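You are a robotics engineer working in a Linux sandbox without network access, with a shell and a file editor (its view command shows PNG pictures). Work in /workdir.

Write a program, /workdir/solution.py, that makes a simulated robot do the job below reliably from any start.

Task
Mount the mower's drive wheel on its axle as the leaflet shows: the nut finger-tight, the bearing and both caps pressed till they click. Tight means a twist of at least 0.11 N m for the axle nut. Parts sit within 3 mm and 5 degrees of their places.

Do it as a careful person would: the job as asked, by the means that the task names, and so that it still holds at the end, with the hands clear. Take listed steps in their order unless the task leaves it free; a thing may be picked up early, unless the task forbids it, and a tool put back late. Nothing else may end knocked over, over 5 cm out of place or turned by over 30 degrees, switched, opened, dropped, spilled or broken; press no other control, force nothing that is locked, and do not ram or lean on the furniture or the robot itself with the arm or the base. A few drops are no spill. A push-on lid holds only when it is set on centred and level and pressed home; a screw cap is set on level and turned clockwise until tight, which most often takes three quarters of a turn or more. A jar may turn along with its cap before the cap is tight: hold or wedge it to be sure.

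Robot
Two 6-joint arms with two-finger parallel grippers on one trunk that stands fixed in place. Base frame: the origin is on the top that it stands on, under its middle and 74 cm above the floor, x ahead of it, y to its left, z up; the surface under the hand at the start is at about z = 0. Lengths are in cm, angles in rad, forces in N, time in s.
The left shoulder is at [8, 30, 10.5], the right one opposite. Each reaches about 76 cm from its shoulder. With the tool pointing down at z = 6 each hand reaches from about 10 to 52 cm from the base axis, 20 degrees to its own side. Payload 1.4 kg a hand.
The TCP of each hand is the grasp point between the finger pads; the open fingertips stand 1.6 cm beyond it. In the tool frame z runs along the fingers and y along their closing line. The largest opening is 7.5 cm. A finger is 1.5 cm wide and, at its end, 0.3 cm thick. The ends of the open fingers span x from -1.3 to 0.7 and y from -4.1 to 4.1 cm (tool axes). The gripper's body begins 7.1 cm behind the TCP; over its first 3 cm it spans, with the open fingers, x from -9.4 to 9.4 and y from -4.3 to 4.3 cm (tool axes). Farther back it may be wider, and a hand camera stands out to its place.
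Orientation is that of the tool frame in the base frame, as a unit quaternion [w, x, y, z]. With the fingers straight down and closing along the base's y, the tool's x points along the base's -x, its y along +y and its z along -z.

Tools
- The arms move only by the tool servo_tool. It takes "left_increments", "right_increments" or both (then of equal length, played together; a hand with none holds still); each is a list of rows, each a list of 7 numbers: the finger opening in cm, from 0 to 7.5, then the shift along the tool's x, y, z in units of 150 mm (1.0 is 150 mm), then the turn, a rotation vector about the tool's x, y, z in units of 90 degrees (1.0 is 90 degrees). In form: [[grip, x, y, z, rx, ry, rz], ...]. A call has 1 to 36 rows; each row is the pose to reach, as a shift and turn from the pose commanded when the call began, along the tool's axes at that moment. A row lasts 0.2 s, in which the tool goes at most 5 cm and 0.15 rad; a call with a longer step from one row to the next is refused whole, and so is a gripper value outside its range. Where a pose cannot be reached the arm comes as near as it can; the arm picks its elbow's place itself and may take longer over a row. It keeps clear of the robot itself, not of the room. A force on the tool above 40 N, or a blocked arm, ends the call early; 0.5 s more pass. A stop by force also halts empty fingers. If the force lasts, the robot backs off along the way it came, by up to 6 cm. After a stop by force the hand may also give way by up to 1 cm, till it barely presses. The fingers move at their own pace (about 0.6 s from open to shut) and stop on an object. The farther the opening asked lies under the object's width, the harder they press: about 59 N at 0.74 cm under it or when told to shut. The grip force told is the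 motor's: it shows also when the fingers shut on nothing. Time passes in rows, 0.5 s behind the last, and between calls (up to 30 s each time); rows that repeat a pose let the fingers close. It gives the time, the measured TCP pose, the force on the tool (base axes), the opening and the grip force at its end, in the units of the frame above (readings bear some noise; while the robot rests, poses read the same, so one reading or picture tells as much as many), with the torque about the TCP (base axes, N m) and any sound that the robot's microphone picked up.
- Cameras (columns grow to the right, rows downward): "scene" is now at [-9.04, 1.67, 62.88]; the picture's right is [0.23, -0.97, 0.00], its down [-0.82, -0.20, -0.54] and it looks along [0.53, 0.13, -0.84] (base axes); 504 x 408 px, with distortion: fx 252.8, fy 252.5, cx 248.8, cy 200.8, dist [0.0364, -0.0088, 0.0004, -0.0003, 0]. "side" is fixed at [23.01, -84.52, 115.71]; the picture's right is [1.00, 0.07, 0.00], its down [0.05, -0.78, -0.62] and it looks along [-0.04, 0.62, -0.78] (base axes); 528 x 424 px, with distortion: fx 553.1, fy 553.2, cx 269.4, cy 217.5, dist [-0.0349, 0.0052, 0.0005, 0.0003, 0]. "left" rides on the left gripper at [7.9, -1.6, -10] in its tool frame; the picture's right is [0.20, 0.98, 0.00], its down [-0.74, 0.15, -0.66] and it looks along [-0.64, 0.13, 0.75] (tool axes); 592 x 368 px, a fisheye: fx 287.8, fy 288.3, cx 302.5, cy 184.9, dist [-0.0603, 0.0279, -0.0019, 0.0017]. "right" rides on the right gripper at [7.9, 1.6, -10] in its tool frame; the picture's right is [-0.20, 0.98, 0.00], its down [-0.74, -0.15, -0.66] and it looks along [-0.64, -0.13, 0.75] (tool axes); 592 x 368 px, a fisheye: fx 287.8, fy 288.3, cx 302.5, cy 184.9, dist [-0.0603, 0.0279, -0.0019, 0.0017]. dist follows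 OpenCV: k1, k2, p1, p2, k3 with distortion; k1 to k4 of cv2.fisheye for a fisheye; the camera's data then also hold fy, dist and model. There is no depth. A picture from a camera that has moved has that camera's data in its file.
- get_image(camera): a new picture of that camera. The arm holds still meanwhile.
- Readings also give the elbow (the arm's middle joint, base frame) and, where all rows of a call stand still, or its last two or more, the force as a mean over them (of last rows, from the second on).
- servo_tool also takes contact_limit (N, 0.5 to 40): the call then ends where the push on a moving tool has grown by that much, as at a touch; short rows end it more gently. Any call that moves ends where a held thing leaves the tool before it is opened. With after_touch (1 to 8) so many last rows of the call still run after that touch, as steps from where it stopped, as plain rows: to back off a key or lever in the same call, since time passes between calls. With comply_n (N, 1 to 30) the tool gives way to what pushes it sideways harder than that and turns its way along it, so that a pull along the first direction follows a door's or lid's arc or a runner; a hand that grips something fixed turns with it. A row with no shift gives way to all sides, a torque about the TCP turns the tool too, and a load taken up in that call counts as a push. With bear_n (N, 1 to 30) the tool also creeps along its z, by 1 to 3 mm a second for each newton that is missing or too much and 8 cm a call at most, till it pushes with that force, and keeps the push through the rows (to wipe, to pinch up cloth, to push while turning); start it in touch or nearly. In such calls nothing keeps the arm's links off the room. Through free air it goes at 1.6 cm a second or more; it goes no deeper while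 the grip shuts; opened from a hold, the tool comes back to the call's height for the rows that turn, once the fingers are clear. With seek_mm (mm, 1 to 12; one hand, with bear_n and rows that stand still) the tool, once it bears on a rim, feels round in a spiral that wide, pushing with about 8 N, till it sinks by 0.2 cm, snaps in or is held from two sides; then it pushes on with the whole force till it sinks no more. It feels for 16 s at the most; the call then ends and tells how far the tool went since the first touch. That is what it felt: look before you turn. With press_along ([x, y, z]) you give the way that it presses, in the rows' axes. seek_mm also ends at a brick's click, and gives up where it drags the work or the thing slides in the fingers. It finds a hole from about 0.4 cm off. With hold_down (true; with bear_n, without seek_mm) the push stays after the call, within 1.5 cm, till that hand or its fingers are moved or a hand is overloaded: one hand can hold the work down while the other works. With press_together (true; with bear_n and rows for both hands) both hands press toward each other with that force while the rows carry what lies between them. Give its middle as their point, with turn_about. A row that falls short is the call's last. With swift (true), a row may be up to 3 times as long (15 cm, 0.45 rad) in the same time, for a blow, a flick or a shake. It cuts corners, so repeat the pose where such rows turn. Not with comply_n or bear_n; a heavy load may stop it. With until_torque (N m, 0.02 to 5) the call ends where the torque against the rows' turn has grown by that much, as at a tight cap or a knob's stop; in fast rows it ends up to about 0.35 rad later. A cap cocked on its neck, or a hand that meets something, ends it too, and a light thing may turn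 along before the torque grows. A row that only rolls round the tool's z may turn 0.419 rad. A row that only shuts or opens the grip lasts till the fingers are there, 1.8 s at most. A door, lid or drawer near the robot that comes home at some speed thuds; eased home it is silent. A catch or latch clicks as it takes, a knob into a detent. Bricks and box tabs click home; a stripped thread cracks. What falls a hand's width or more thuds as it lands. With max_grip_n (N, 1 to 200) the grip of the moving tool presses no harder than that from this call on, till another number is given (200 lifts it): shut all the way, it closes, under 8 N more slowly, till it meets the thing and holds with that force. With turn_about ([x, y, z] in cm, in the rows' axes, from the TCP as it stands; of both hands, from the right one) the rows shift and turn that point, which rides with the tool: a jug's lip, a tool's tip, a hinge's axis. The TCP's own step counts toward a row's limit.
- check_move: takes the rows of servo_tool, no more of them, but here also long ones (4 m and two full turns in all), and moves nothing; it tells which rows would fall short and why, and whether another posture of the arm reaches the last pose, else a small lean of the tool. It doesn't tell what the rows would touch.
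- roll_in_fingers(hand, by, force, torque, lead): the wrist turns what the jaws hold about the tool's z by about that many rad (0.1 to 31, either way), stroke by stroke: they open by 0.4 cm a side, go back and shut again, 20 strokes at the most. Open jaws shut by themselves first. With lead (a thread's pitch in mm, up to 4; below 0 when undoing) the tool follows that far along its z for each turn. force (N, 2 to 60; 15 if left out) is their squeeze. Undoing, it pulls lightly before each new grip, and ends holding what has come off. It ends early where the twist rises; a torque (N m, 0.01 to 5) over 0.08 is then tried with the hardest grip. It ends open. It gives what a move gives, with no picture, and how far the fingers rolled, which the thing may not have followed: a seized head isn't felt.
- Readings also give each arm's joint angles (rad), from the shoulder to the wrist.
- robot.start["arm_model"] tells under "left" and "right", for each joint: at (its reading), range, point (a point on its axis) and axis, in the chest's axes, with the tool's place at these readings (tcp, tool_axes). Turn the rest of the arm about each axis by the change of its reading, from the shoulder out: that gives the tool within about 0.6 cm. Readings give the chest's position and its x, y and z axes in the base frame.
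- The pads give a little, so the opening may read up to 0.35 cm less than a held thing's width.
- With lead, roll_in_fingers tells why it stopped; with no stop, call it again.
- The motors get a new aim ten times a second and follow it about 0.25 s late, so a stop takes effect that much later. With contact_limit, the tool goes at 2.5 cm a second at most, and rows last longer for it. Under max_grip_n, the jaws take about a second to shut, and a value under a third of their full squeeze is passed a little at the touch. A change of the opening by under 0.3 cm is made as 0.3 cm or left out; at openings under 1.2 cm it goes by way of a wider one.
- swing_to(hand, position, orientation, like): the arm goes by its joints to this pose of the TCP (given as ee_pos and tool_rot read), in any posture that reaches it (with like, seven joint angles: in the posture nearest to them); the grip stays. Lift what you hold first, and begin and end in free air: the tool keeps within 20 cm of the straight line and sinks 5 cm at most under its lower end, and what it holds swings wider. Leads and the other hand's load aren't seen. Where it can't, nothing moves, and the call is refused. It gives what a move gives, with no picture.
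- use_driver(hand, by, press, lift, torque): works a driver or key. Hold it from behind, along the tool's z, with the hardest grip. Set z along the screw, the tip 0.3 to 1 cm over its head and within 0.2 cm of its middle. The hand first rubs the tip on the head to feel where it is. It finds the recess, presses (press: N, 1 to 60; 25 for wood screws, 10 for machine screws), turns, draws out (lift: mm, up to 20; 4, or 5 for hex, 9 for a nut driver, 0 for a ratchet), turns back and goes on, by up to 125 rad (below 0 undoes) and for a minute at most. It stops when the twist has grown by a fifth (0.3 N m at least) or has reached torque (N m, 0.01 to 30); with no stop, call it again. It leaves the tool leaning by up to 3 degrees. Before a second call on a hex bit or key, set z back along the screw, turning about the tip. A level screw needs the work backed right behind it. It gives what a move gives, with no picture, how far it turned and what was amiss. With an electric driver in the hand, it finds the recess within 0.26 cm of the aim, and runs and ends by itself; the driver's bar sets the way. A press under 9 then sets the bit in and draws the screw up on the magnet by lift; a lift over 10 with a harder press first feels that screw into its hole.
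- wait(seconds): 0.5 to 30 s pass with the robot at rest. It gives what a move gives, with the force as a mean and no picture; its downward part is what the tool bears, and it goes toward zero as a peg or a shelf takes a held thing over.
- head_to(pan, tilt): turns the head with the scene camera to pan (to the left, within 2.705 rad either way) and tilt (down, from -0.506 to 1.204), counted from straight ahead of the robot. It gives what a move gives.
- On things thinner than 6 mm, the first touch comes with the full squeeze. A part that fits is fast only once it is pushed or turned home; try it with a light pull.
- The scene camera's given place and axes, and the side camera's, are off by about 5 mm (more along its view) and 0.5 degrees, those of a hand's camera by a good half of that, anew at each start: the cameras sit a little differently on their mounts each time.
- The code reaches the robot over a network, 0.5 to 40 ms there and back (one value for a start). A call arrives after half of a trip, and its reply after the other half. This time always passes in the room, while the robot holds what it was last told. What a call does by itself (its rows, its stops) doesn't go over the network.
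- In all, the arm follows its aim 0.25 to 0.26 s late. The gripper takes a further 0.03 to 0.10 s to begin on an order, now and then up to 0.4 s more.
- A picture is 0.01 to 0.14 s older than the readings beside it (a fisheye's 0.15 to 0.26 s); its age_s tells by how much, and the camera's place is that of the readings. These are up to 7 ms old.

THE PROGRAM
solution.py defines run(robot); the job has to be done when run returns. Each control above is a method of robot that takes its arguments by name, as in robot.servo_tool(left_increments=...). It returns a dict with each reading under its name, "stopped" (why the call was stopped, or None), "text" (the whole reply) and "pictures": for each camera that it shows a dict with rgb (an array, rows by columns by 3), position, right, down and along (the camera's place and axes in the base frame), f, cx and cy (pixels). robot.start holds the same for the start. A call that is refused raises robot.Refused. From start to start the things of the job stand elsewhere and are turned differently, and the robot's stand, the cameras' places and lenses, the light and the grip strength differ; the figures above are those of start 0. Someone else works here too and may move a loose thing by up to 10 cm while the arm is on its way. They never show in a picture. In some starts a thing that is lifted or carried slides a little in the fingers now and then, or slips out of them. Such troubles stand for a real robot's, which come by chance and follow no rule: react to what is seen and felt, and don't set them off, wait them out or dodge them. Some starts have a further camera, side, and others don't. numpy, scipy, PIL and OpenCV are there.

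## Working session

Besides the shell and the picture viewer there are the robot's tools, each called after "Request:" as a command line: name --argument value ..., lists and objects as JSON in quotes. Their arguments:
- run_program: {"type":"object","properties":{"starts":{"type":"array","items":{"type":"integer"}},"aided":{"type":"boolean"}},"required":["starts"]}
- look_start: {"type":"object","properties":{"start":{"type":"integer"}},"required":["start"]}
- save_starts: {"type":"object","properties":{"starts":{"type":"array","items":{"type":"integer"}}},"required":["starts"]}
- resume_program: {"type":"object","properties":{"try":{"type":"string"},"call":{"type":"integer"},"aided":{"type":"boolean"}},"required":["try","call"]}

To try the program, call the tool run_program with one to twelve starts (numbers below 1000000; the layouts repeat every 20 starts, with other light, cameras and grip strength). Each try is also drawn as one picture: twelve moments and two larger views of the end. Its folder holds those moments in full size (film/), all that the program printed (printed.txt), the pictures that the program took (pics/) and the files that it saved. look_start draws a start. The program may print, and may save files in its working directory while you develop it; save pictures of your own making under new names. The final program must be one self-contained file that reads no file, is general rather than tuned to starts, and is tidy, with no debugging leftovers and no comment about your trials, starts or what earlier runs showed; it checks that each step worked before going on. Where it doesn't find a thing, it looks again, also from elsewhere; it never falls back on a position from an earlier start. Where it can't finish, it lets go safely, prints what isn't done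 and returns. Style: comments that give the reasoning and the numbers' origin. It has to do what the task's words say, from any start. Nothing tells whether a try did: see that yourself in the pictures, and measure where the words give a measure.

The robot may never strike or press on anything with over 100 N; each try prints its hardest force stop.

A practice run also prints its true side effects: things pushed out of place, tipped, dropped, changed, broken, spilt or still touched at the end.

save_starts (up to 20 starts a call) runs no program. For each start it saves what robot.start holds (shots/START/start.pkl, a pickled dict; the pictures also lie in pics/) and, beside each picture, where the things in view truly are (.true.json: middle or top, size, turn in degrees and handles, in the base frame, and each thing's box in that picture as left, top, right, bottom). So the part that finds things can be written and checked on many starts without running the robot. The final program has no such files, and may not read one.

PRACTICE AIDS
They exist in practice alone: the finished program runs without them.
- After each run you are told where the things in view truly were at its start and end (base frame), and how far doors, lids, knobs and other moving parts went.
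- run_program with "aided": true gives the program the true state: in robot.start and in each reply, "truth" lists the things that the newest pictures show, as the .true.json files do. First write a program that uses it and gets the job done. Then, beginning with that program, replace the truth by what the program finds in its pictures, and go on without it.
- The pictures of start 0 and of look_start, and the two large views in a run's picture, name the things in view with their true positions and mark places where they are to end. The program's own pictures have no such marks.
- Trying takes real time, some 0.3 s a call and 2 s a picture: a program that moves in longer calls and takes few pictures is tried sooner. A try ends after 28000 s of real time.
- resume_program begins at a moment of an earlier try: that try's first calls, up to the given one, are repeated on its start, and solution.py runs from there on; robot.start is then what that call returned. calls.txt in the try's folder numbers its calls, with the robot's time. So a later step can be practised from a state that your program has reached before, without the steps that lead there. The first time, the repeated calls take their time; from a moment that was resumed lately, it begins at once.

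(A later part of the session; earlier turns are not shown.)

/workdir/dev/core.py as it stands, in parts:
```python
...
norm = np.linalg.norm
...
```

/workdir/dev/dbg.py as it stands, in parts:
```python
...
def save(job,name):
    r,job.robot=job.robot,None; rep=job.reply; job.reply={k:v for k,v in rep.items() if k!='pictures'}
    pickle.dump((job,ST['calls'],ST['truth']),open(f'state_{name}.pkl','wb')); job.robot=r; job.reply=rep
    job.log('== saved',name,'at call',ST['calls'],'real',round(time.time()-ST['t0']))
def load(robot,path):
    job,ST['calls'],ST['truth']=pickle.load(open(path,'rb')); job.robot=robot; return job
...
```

Request:
run_program --starts '[4010,4011,4012,4013,4014,4015,4016,4017,4018,4019]'

```text
start 4010: the program ran to its end; ended at 943 s after 575 calls; force stops 0; side effects: none; picture: runs/066_start4010/film.png
truly, at the start (base frame, cm): dust shield middle [37.5, -6.7, 0.8], turned 58.0 degrees; pinion gear middle [18.6, -24.1, 0.7], turned 74.0 degrees; drive wheel middle [26.9, 46.3, 2.2], turned -77.0 degrees; pinion cap middle [11.4, 4.5, 0.5], turned 59.0 degrees; wheel bearing middle [18.1, 7.2, 0.6], turned -29.0 degrees; axle nut middle [8.0, -12.7, 0.6], turned -72.0 degrees; hub cap middle [33.3, -21.7, 1.5], turned 78.0 degrees; carburetor middle [35.7, -49.5, 2.6], turned -102.0 degrees; wheel leaflet middle [59.8, 15.5, 13.3], turned -87.0 degrees; hank of rope middle [64.0, -33.0, 4.4], turned -84.0 degrees; insulator block middle [25.7, -49.3, 0.7], turned -82.0 degrees; spacer plate middle [38.5, -60.0, 1.6], turned -90.0 degrees; carburetor gasket middle [32.0, -60.0, 1.5], turned -90.0 degrees; gasket stand middle [32.0, -60.0, 0.7], turned -90.0 degrees; port gasket middle [25.5, -60.0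, 1.5], turned -90.0 degrees; paint can middle [61.0, 64.0, 7.9], turned -70.0 degrees
truly, at the end (base frame, cm): dust shield middle [26.5, 16.1, 3.1], turned -90.0 degrees; pinion gear middle [31.5, 16.0, 3.3], turned -135.0 degrees; drive wheel middle [26.5, 16.0, 4.9], turned -137.0 degrees; pinion cap middle [31.5, 16.0, 4.5], turned 109.0 degrees; wheel bearing middle [26.5, 16.0, 6.7], turned 32.0 degrees; axle nut middle [26.5, 16.0, 8.0], turned -10.0 degrees; hub cap middle [26.5, 16.0, 7.6], turned 167.0 degrees; insulator block middle [25.7, -49.3, 0.7], turned -82.0 degrees; port gasket middle [25.5, -60.0, 1.5], turned -90.0 degrees; carburetor gasket middle [32.0, -60.0, 1.5], turned -90.0 degrees; gasket stand middle [32.0, -60.0, 0.7], turned -90.0 degrees; carburetor middle [35.7, -49.5, 2.6], turned -102.0 degrees; spacer plate middle [38.5, -60.0, 1.6], turned -90.0 degrees
Trouble: the dust shield is not to be made out where it was seen
The drive wheel is mounted.

start 4011: the program ran to its end; ended at 948 s after 587 calls; force stops 0; side effects: none; picture: runs/066_start4011/film.png
truly, at the start (base frame, cm): dust shield middle [34.7, -5.1, 0.8], turned -37.0 degrees; pinion gear middle [19.3, 7.9, 0.7], turned 12.0 degrees; drive wheel middle [34.6, 46.5, 2.2], turned -20.0 degrees; pinion cap middle [14.1, -14.6, 0.5], turned -89.0 degrees; wheel bearing middle [45.9, 22.1, 0.6], turned 89.0 degrees; axle nut middle [37.4, -31.9, 0.6], turned 123.0 degrees; hub cap middle [23.7, -23.1, 1.5], turned 162.0 degrees; carburetor middle [35.7, -49.5, 2.6], turned -102.0 degrees; wheel leaflet middle [60.9, 14.9, 13.3], turned -91.0 degrees; hank of rope middle [64.0, -33.0, 4.4], turned -84.0 degrees; insulator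 block middle [25.7, -49.3, 0.7], turned -82.0 degrees; spacer plate middle [38.5, -60.0, 1.6], turned -90.0 degrees; carburetor gasket middle [32.0, -60.0, 1.5], turned -90.0 degrees; gasket stand middle [32.0, -60.0, 0.7], turned -90.0 degrees; port gasket middle [25.5, -60.0, 1.5], turned -90.0 degrees; paint can middle [61.0, 64.0, 7.9], turned -70.0 degrees
truly, at the end (base frame, cm): dust shield middle [26.5, 16.0, 3.1], turned -91.0 degrees; pinion gear middle [31.5, 16.0, 3.3], turned -40.0 degrees; drive wheel middle [26.5, 16.0, 4.9], turned -79.0 degrees; pinion cap middle [31.5, 16.0, 4.5], turned -49.0 degrees; wheel bearing middle [26.5, 16.0, 6.7], turned 91.0 degrees; axle nut middle [26.5, 16.0, 8.0], turned 48.0 degrees; hub cap middle [26.5, 16.0, 7.6], turned 12.0 degrees; insulator block middle [25.7, -49.3, 0.7], turned -82.0 degrees; port gasket middle [25.5, -60.0, 1.5], turned -90.0 degrees; carburetor gasket middle [32.0, -60.0, 1.5], turned -90.0 degrees; gasket stand middle [32.0, -60.0, 0.7], turned -90.0 degrees; carburetor middle [35.7, -49.5, 2.6], turned -102.0 degrees; spacer plate middle [38.5, -60.0, 1.6], turned -90.0 degrees
The drive wheel is mounted.

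start 4012: the program ran to its end; ended at 916 s after 564 calls; force stops 0; side effects: none; picture: runs/066_start4012/film.png
truly, at the start (base frame, cm): dust shield middle [33.1, -43.4, 0.8], turned 94.0 degrees; pinion gear middle [36.2, -28.5, 0.7], turned 23.0 degrees; drive wheel middle [22.4, 5.1, 2.2], turned -124.0 degrees; pinion cap middle [20.0, -28.1, 0.5], turned 73.0 degrees; wheel bearing middle [25.1, -24.9, 0.6], turned -153.0 degrees; axle nut middle [15.7, -60.9, 0.6], turned -33.0 degrees; hub cap middle [57.1, -54.0, 1.5], turned -47.0 degrees; paint can middle [66.0, 34.0, 7.9], turned -70.0 degrees; wheel leaflet middle [57.6, -3.9, 13.3], turned -71.0 degrees
truly, at the end (base frame, cm): dust shield middle [31.5, -13.9, 3.1], turned -89.0 degrees; pinion gear middle [36.5, -14.0, 3.3], turned -110.0 degrees; drive wheel middle [31.5, -14.0, 4.9], turned -154.0 degrees; pinion cap middle [36.5, -14.0, 4.5], turned 146.0 degrees; wheel bearing middle [31.5, -14.0, 6.7], turned -91.0 degrees; axle nut middle [31.5, -14.0, 8.0], turned 172.0 degrees; hub cap middle [31.5, -14.0, 7.6], turned 52.0 degrees; insulator block middle [30.7, -79.3, 0.7], turned -82.0 degrees; paint can middle [66.0, 34.0, 7.9], turned -70.0 degrees; carburetor middle [40.7, -79.5, 2.6], turned -102.0 degrees
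Trouble: the right arm was stopped: stopped in row 6 (right hand): the held thing left the tool; the commanded pose is now the measured one
The drive wheel is mounted.

start 4013: the program ran to its end; ended at 1036 s after 643 calls; force stops 0; side effects: none; picture: runs/066_start4013/film.png
truly, at the start (base frame, cm): dust shield middle [43.7, -13.4, 0.8], turned -14.0 degrees; pinion gear middle [18.5, -31.8, 0.7], turned 161.0 degrees; drive wheel middle [38.7, 39.6, 2.2], turned -54.0 degrees; pinion cap middle [29.0, -13.8, 0.5], turned -7.0 degrees; wheel bearing middle [34.4, -28.3, 0.6], turned 41.0 degrees; axle nut middle [26.8, -21.7, 0.6], turned 68.0 degrees; hub cap middle [41.6, -27.7, 1.5], turned 107.0 degrees; carburetor middle [40.7, -49.5, 2.6], turned -102.0 degrees; insulator block middle [30.7, -49.3, 0.7], turned -82.0 degrees; wheel leaflet middle [64.8, 16.5, 13.3], turned -89.0 degrees; hank of rope middle [69.0, -33.0, 4.4], turned -84.0 degrees; carburetor gasket middle [37.0, -60.0, 1.5], turned -90.0 degrees; spacer plate middle [43.5, -60.0, 1.6], turned -90.0 degrees; gasket stand middle [37.0, -60.0, 0.7], turned -90.0 degrees; port gasket middle [30.5, -60.0, 1.5], turned -90.0 degrees; paint can middle [66.0, 64.0, 7.9], turned -70.0 degrees
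truly, at the end (base frame, cm): dust shield middle [31.5, 16.0, 3.1], turned -91.0 degrees; pinion gear middle [36.5, 16.0, 3.3], turned 19.0 degrees; drive wheel middle [31.5, 16.0, 4.9], turned -94.0 degrees; wheel bearing middle [31.5, 16.0, 6.7], turned 111.0 degrees; axle nut middle [31.5, 16.0, 8.0], turned -71.0 degrees; hub cap middle [31.5, 16.0, 7.6], turned -93.0 degrees; insulator block middle [30.7, -49.3, 0.7], turned -82.0 degrees; port gasket middle [30.5, -60.0, 1.5], turned -90.0 degrees; carburetor gasket middle [37.0, -60.0, 1.5], turned -90.0 degrees; gasket stand middle [37.0, -60.0, 0.7], turned -90.0 degrees; carburetor middle [40.7, -49.5, 2.6], turned -102.0 degrees; spacer plate middle [43.5, -60.0, 1.6], turned -90.0 degrees
Trouble: the axle nut is not to be made out where it was seen
The drive wheel is mounted.

start 4014: the program ran to its end; ended at 1089 s after 668 calls; force stops 1, the hardest at 40 N; side effects: none; picture: runs/066_start4014/film.png
truly, at the start (base frame, cm): dust shield middle [53.5, -22.0, 0.8], turned -170.0 degrees; pinion gear middle [58.8, -1.7, 0.7], turned 79.0 degrees; drive wheel middle [38.7, 54.1, 2.2], turned -130.0 degrees; pinion cap middle [27.1, -0.3, 0.5], turned -2.0 degrees; wheel bearing middle [49.7, 4.7, 0.6], turned -133.0 degrees; axle nut middle [42.1, -7.7, 0.6], turned -148.0 degrees; hub cap middle [37.7, -29.5, 1.5], turned -163.0 degrees; carburetor middle [40.7, -49.5, 2.6], turned -102.0 degrees; wheel leaflet middle [64.2, 24.0, 13.3], turned -90.0 degrees; insulator block middle [30.7, -49.3, 0.7], turned -82.0 degrees; hank of rope middle [69.0, -33.0, 4.4], turned -84.0 degrees; carburetor gasket middle [37.0, -60.0, 1.5], turned -90.0 degrees; spacer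 plate middle [43.5, -60.0, 1.6], turned -90.0 degrees; gasket stand middle [37.0, -60.0, 0.7], turned -90.0 degrees; port gasket middle [30.5, -60.0, 1.5], turned -90.0 degrees; paint can middle [66.0, 64.0, 7.9], turned -70.0 degrees
truly, at the end (base frame, cm): dust shield middle [31.5, 16.1, 3.1], turned -89.0 degrees; pinion gear middle [36.5, 16.0, 3.3], turned 129.0 degrees; drive wheel middle [31.5, 16.0, 4.9], turned 169.0 degrees; pinion cap middle [36.5, 16.0, 4.5], turned 58.0 degrees; wheel bearing middle [31.5, 16.0, 6.7], turned -45.0 degrees; axle nut middle [31.5, 16.0, 8.0], turned 51.0 degrees; hub cap middle [31.5, 16.0, 7.6], turned 7.0 degrees; insulator block middle [30.7, -49.3, 0.7], turned -82.0 degrees; port gasket middle [30.5, -60.0, 1.5], turned -90.0 degrees; carburetor gasket middle [37.0, -60.0, 1.5], turned -90.0 degrees; gasket stand middle [37.0, -60.0, 0.7], turned -90.0 degrees; carburetor middle [40.7, -49.5, 2.6], turned -102.0 degrees; spacer plate middle [43.5, -60.0, 1.6], turned -90.0 degrees
Trouble: the dust shield is not to be made out where it was seen
Trouble: the left arm was stopped: stopped in row 1 (left hand): the force on the tool passed its limit at 40 N (the readings are from after the stop); the commanded pose is now the measured one
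The drive wheel is mounted.

start 4015: the program ran to its end; ended at 858 s after 525 calls; force stops 0; side effects: none; picture: runs/066_start4015/film.png
truly, at the start (base frame, cm): dust shield middle [42.4, -3.5, 0.8], turned -8.0 degrees; pinion gear middle [35.4, 9.0, 0.7], turned 148.0 degrees; drive wheel middle [24.6, 52.2, 2.2], turned -22.0 degrees; pinion cap middle [26.1, 21.0, 0.5], turned 63.0 degrees; wheel bearing middle [47.9, -21.3, 0.6], turned -58.0 degrees; axle nut middle [22.5, -9.4, 0.6], turned -39.0 degrees; hub cap middle [26.0, 7.6, 1.5], turned 155.0 degrees; carburetor middle [40.7, -39.5, 2.6], turned -102.0 degrees; insulator block middle [30.7, -39.3, 0.7], turned -82.0 degrees; carburetor gasket middle [37.0, -50.0, 1.5], turned -90.0 degrees; spacer plate middle [43.5, -50.0, 1.6], turned -90.0 degrees; gasket stand middle [37.0, -50.0, 0.7], turned -90.0 degrees; port gasket middle [30.5, -50.0, 1.5], turned -90.0 degrees; wheel leaflet middle [65.9, 25.0, 13.3], turned -90.0 degrees; hank of rope middle [69.0, -23.0, 4.4], turned -84.0 degrees
truly, at the end (base frame, cm): dust shield middle [31.5, 26.1, 3.1], turned -91.0 degrees; pinion gear middle [36.5, 26.0, 3.3], turned -142.0 degrees; drive wheel middle [31.5, 26.0, 4.9], turned -70.0 degrees; pinion cap middle [36.5, 26.0, 4.5], turned 103.0 degrees; wheel bearing middle [31.5, 26.0, 6.7], turned 50.0 degrees; axle nut middle [31.5, 26.0, 8.0], turned 69.0 degrees; hub cap middle [31.5, 26.0, 7.6], turned -154.0 degrees; port gasket middle [30.5, -50.0, 1.5], turned -90.0 degrees; insulator block middle [30.7, -39.3, 0.7], turned -82.0 degrees; carburetor gasket middle [37.0, -50.0, 1.5], turned -90.0 degrees; gasket stand middle [37.0, -50.0,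 0.7], turned -90.0 degrees; carburetor middle [40.7, -39.5, 2.6], turned -102.0 degrees; spacer plate middle [43.5, -50.0, 1.6], turned -90.0 degrees
The drive wheel is mounted.

start 4016: the program ran to its end; ended at 887 s after 540 calls; force stops 0; side effects: none; picture: runs/066_start4016/film.png
truly, at the start (base frame, cm): dust shield middle [39.1, -5.2, 0.8], turned -120.0 degrees; pinion gear middle [35.7, -21.8, 0.7], turned -75.0 degrees; drive wheel middle [30.9, 46.9, 2.2], turned 114.0 degrees; pinion cap middle [21.3, -19.3, 0.5], turned -153.0 degrees; wheel bearing middle [15.4, -19.1, 0.6], turned 173.0 degrees; axle nut middle [48.3, 20.0, 0.6], turned 135.0 degrees; hub cap middle [11.9, 2.6, 1.5], turned -56.0 degrees; carburetor middle [40.7, -39.5, 2.6], turned -102.0 degrees; insulator block middle [30.7, -39.3, 0.7], turned -82.0 degrees; wheel leaflet middle [62.7, 35.4, 13.3], turned -90.0 degrees; carburetor gasket middle [37.0, -50.0, 1.5], turned -90.0 degrees; spacer plate middle [43.5, -50.0, 1.6], turned -90.0 degrees; gasket stand middle [37.0, -50.0, 0.7], turned -90.0 degrees; port gasket middle [30.5, -50.0, 1.5], turned -90.0 degrees; hank of rope middle [69.0, -23.0, 4.4], turned -84.0 degrees
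truly, at the end (base frame, cm): dust shield middle [31.5, 26.0, 3.1], turned -90.0 degrees; pinion gear middle [36.5, 26.0, 3.3], turned 27.0 degrees; drive wheel middle [31.5, 26.0, 4.9], turned 73.0 degrees; pinion cap middle [36.5, 26.0, 4.5], turned -87.0 degrees; wheel bearing middle [31.5, 26.0, 6.7], turned -58.0 degrees; hub cap middle [31.5, 26.0, 7.6], turned 93.0 degrees; port gasket middle [30.5, -50.0, 1.5], turned -90.0 degrees; insulator block middle [30.7, -39.3, 0.7], turned -82.0 degrees; carburetor gasket middle [37.0, -50.0, 1.5], turned -90.0 degrees; gasket stand middle [37.0, -50.0, 0.7], turned -90.0 degrees; carburetor middle [40.7, -39.5, 2.6], turned -102.0 degrees; spacer plate middle [43.5, -50.0, 1.6], turned -90.0 degrees; air cleaner base middle [30.5, -87.0, 0.6], turned -86.0 degrees
The drive wheel is mounted.

start 4017: the program ran to its end; ended at 1101 s after 684 calls; force stops 0; side effects: none; picture: runs/066_start4017/film.png
truly, at the start (base frame, cm): dust shield middle [29.4, -4.9, 0.8], turned 79.0 degrees; pinion gear middle [19.9, -19.2, 0.7], turned 142.0 degrees; drive wheel middle [29.1, 49.4, 2.2], turned -80.0 degrees; pinion cap middle [40.4, -18.1, 0.5], turned 10.0 degrees; wheel bearing middle [41.9, 12.5, 0.6], turned -81.0 degrees; axle nut middle [13.9, -19.4, 0.6], turned -114.0 degrees; hub cap middle [6.5, 8.4, 1.5], turned -158.0 degrees; hank of rope middle [59.0, -33.0, 4.4], turned -84.0 degrees; wheel leaflet middle [55.9, 15.0, 13.3], turned -90.0 degrees; carburetor middle [30.7, -49.5, 2.6], turned -102.0 degrees; insulator block middle [20.7, -49.3, 0.7], turned -82.0 degrees; spacer plate middle [33.5, -60.0, 1.6], turned -90.0 degrees; carburetor gasket middle [27.0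, -60.0, 1.5], turned -90.0 degrees; gasket stand middle [27.0, -60.0, 0.7], turned -90.0 degrees; paint can middle [56.0, 64.0, 7.9], turned -70.0 degrees
truly, at the end (base frame, cm): dust shield middle [21.5, 16.0, 3.1], turned -89.0 degrees; pinion gear middle [26.5, 16.0, 3.3], turned 169.0 degrees; drive wheel middle [21.5, 16.0, 4.9], turned -169.0 degrees; wheel bearing middle [21.5, 16.0, 6.7], turned -42.0 degrees; axle nut middle [21.5, 16.0, 8.0], turned 26.0 degrees; hub cap middle [21.5, 16.0, 7.6], turned -73.0 degrees; insulator block middle [20.7, -49.3, 0.7], turned -82.0 degrees; port gasket middle [20.5, -60.0, 1.5], turned -90.0 degrees; carburetor gasket middle [27.0, -60.0, 1.5], turned -90.0 degrees; carburetor middle [30.7, -49.5, 2.6], turned -102.0 degrees; gasket stand middle [27.0, -60.0, 0.7], turned -90.0 degrees; spacer plate middle [33.5, -60.0, 1.6], turned -90.0 degrees
Trouble: the left arm was stopped: stopped in row 8 (left hand): the held thing left the tool; the commanded pose is now the measured one
Trouble: the left arm was stopped: stopped in row 8 (left hand): the held thing left the tool; the commanded pose is now the measured one
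The drive wheel is mounted.

start 4018: the program ran to its end; ended at 1012 s after 629 calls; force stops 0; side effects: none; picture: runs/066_start4018/film.png
truly, at the start (base frame, cm): dust shield middle [45.5, -13.4, 0.8], turned -61.0 degrees; pinion gear middle [16.9, -28.4, 0.7], turned -61.0 degrees; drive wheel middle [28.0, 39.9, 2.2], turned -106.0 degrees; pinion cap middle [22.4, 4.9, 0.5], turned -146.0 degrees; wheel bearing middle [27.9, -11.8, 0.6], turned -86.0 degrees; axle nut middle [28.6, 1.3, 0.6], turned 90.0 degrees; hub cap middle [50.5, -34.0, 1.5], turned -178.0 degrees; wheel leaflet middle [57.7, 25.8, 13.3], turned -106.0 degrees; carburetor middle [40.7, -49.5, 2.6], turned -102.0 degrees; insulator block middle [30.7, -49.3, 0.7], turned -82.0 degrees; hank of rope middle [69.0, -33.0, 4.4], turned -84.0 degrees; carburetor gasket middle [37.0, -60.0, 1.5], turned -90.0 degrees; spacer plate middle [43.5, -60.0, 1.6], turned -90.0 degrees; gasket stand middle [37.0, -60.0, 0.7], turned -90.0 degrees; port gasket middle [30.5, -60.0, 1.5], turned -90.0 degrees; paint can middle [66.0, 64.0, 7.9], turned -70.0 degrees
truly, at the end (base frame, cm): dust shield middle [31.5, 16.0, 3.1], turned -91.0 degrees; drive wheel middle [31.5, 16.0, 4.9], turned -156.0 degrees; pinion cap middle [36.5, 16.0, 4.5], turned 124.0 degrees; wheel bearing middle [31.5, 16.0, 6.7], turned -156.0 degrees; axle nut middle [31.5, 16.0, 8.0], turned -129.0 degrees; hub cap middle [31.5, 16.0, 7.6], turned -78.0 degrees; insulator block middle [30.7, -49.3, 0.7], turned -82.0 degrees; port gasket middle [30.5, -60.0, 1.5], turned -90.0 degrees; carburetor gasket middle [37.0, -60.0, 1.5], turned -90.0 degrees; gasket stand middle [37.0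, -60.0, 0.7], turned -90.0 degrees; carburetor middle [40.7, -49.5, 2.6], turned -102.0 degrees; spacer plate middle [43.5, -60.0, 1.6], turned -90.0 degrees
The drive wheel is mounted.

start 4019: the program ran to its end; ended at 840 s after 508 calls; force stops 0; side effects: none; picture: runs/066_start4019/film.png
truly, at the start (base frame, cm): dust shield middle [31.2, -10.9, 0.8], turned -60.0 degrees; pinion gear middle [17.4, 0.5, 0.7], turned 73.0 degrees; drive wheel middle [26.4, 45.4, 2.2], turned 130.0 degrees; pinion cap middle [32.9, 4.7, 0.5], turned 175.0 degrees; wheel bearing middle [0.9, -9.8, 0.6], turned 141.0 degrees; axle nut middle [8.9, -5.5, 0.6], turned -29.0 degrees; hub cap middle [34.2, -29.0, 1.5], turned -150.0 degrees; wheel leaflet middle [54.7, 15.3, 13.3], turned -92.0 degrees; hank of rope middle [59.0, -33.0, 4.4], turned -84.0 degrees; carburetor middle [30.7, -49.5, 2.6], turned -102.0 degrees; insulator block middle [20.7, -49.3, 0.7], turned -82.0 degrees; spacer plate middle [33.5, -60.0, 1.6], turned -90.0 degrees; carburetor gasket middle [27.0, -60.0, 1.5], turned -90.0 degrees; gasket stand middle [27.0, -60.0, 0.7], turned -90.0 degrees; port gasket middle [20.5, -60.0, 1.5], turned -90.0 degrees; paint can middle [56.0, 64.0, 7.9], turned -70.0 degrees
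truly, at the end (base frame, cm): dust shield middle [21.5, 16.1, 3.1], turned -91.0 degrees; pinion gear middle [26.5, 16.0, 3.3], turned 115.0 degrees; drive wheel middle [21.5, 16.0, 4.9], turned 60.0 degrees; pinion cap middle [26.5, 16.0, 4.5], turned 146.0 degrees; wheel bearing middle [21.5, 16.0, 6.7], turned 171.0 degrees; axle nut middle [21.5, 16.0, 8.0], turned 160.0 degrees; hub cap middle [21.5, 16.0, 7.6], turned -60.0 degrees; insulator block middle [20.7, -49.3, 0.7], turned -82.0 degrees; port gasket middle [20.5, -60.0, 1.5], turned -90.0 degrees; carburetor gasket middle [27.0, -60.0, 1.5], turned -90.0 degrees; carburetor middle [30.7, -49.5, 2.6], turned -102.0 degrees; gasket stand middle [27.0, -60.0, 0.7], turned -90.0 degrees; spacer plate middle [33.5, -60.0, 1.6], turned -90.0 degrees
Trouble: the wheel bearing is not to be made out where it was seen
Trouble: the axle nut has not caught its thread
The drive wheel is mounted.
```

```bash
cd /workdir && cat > /tmp/sheet.py <<'E'
import sys,glob,json,numpy as np
from PIL import Image,ImageDraw
# hand pictures taken above the axle, cropped to the middle
def sheet(run,axle,out,cols=8,near=13):
    ims=[]
    for f in sorted(glob.glob(f'runs/{run}/pics/*_left.json')):
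        d=json.load(open(f)); p=np.array(d['position']); a=np.array(d['along'])
        if np.linalg.norm(p[:2]-axle)<near and p[2]>21.5:
            m=Image.open(f[:-4]+'png').convert('RGB').rotate(180).crop((146,108,446,368)).resize((210,182)).point(lambda v:min(255,v*1.4))
            ImageDraw.Draw(m).text((3,3),run[-4:]+' '+f.split('/')[-1][:3],fill=(255,255,0)); ims.append(m)
    return ims[5:]
rows=[]
for run,ax in [('066_start4013',(31.5,16)),('066_start4016',(31.5,26)),('066_start4017',(21.5,16)),('066_start4018',(31.5,16))]:
    ims=sheet(run,np.array(ax),None); print(run,len(ims)); rows+=ims[-18:]+[Image.new('RGB',(210,182))]*(18-len(ims[-18:]))
o=Image.new('RGB',(9*210,len(rows)//9*182))
for i,m in enumerate(rows): o.paste(m,((i%9)*210,(i//9)*182))
o.save('/tmp/m.png')
E
python3 /tmp/sheet.py
```

```text
066_start4013 14
066_start4016 13
066_start4017 14
066_start4018 13
```

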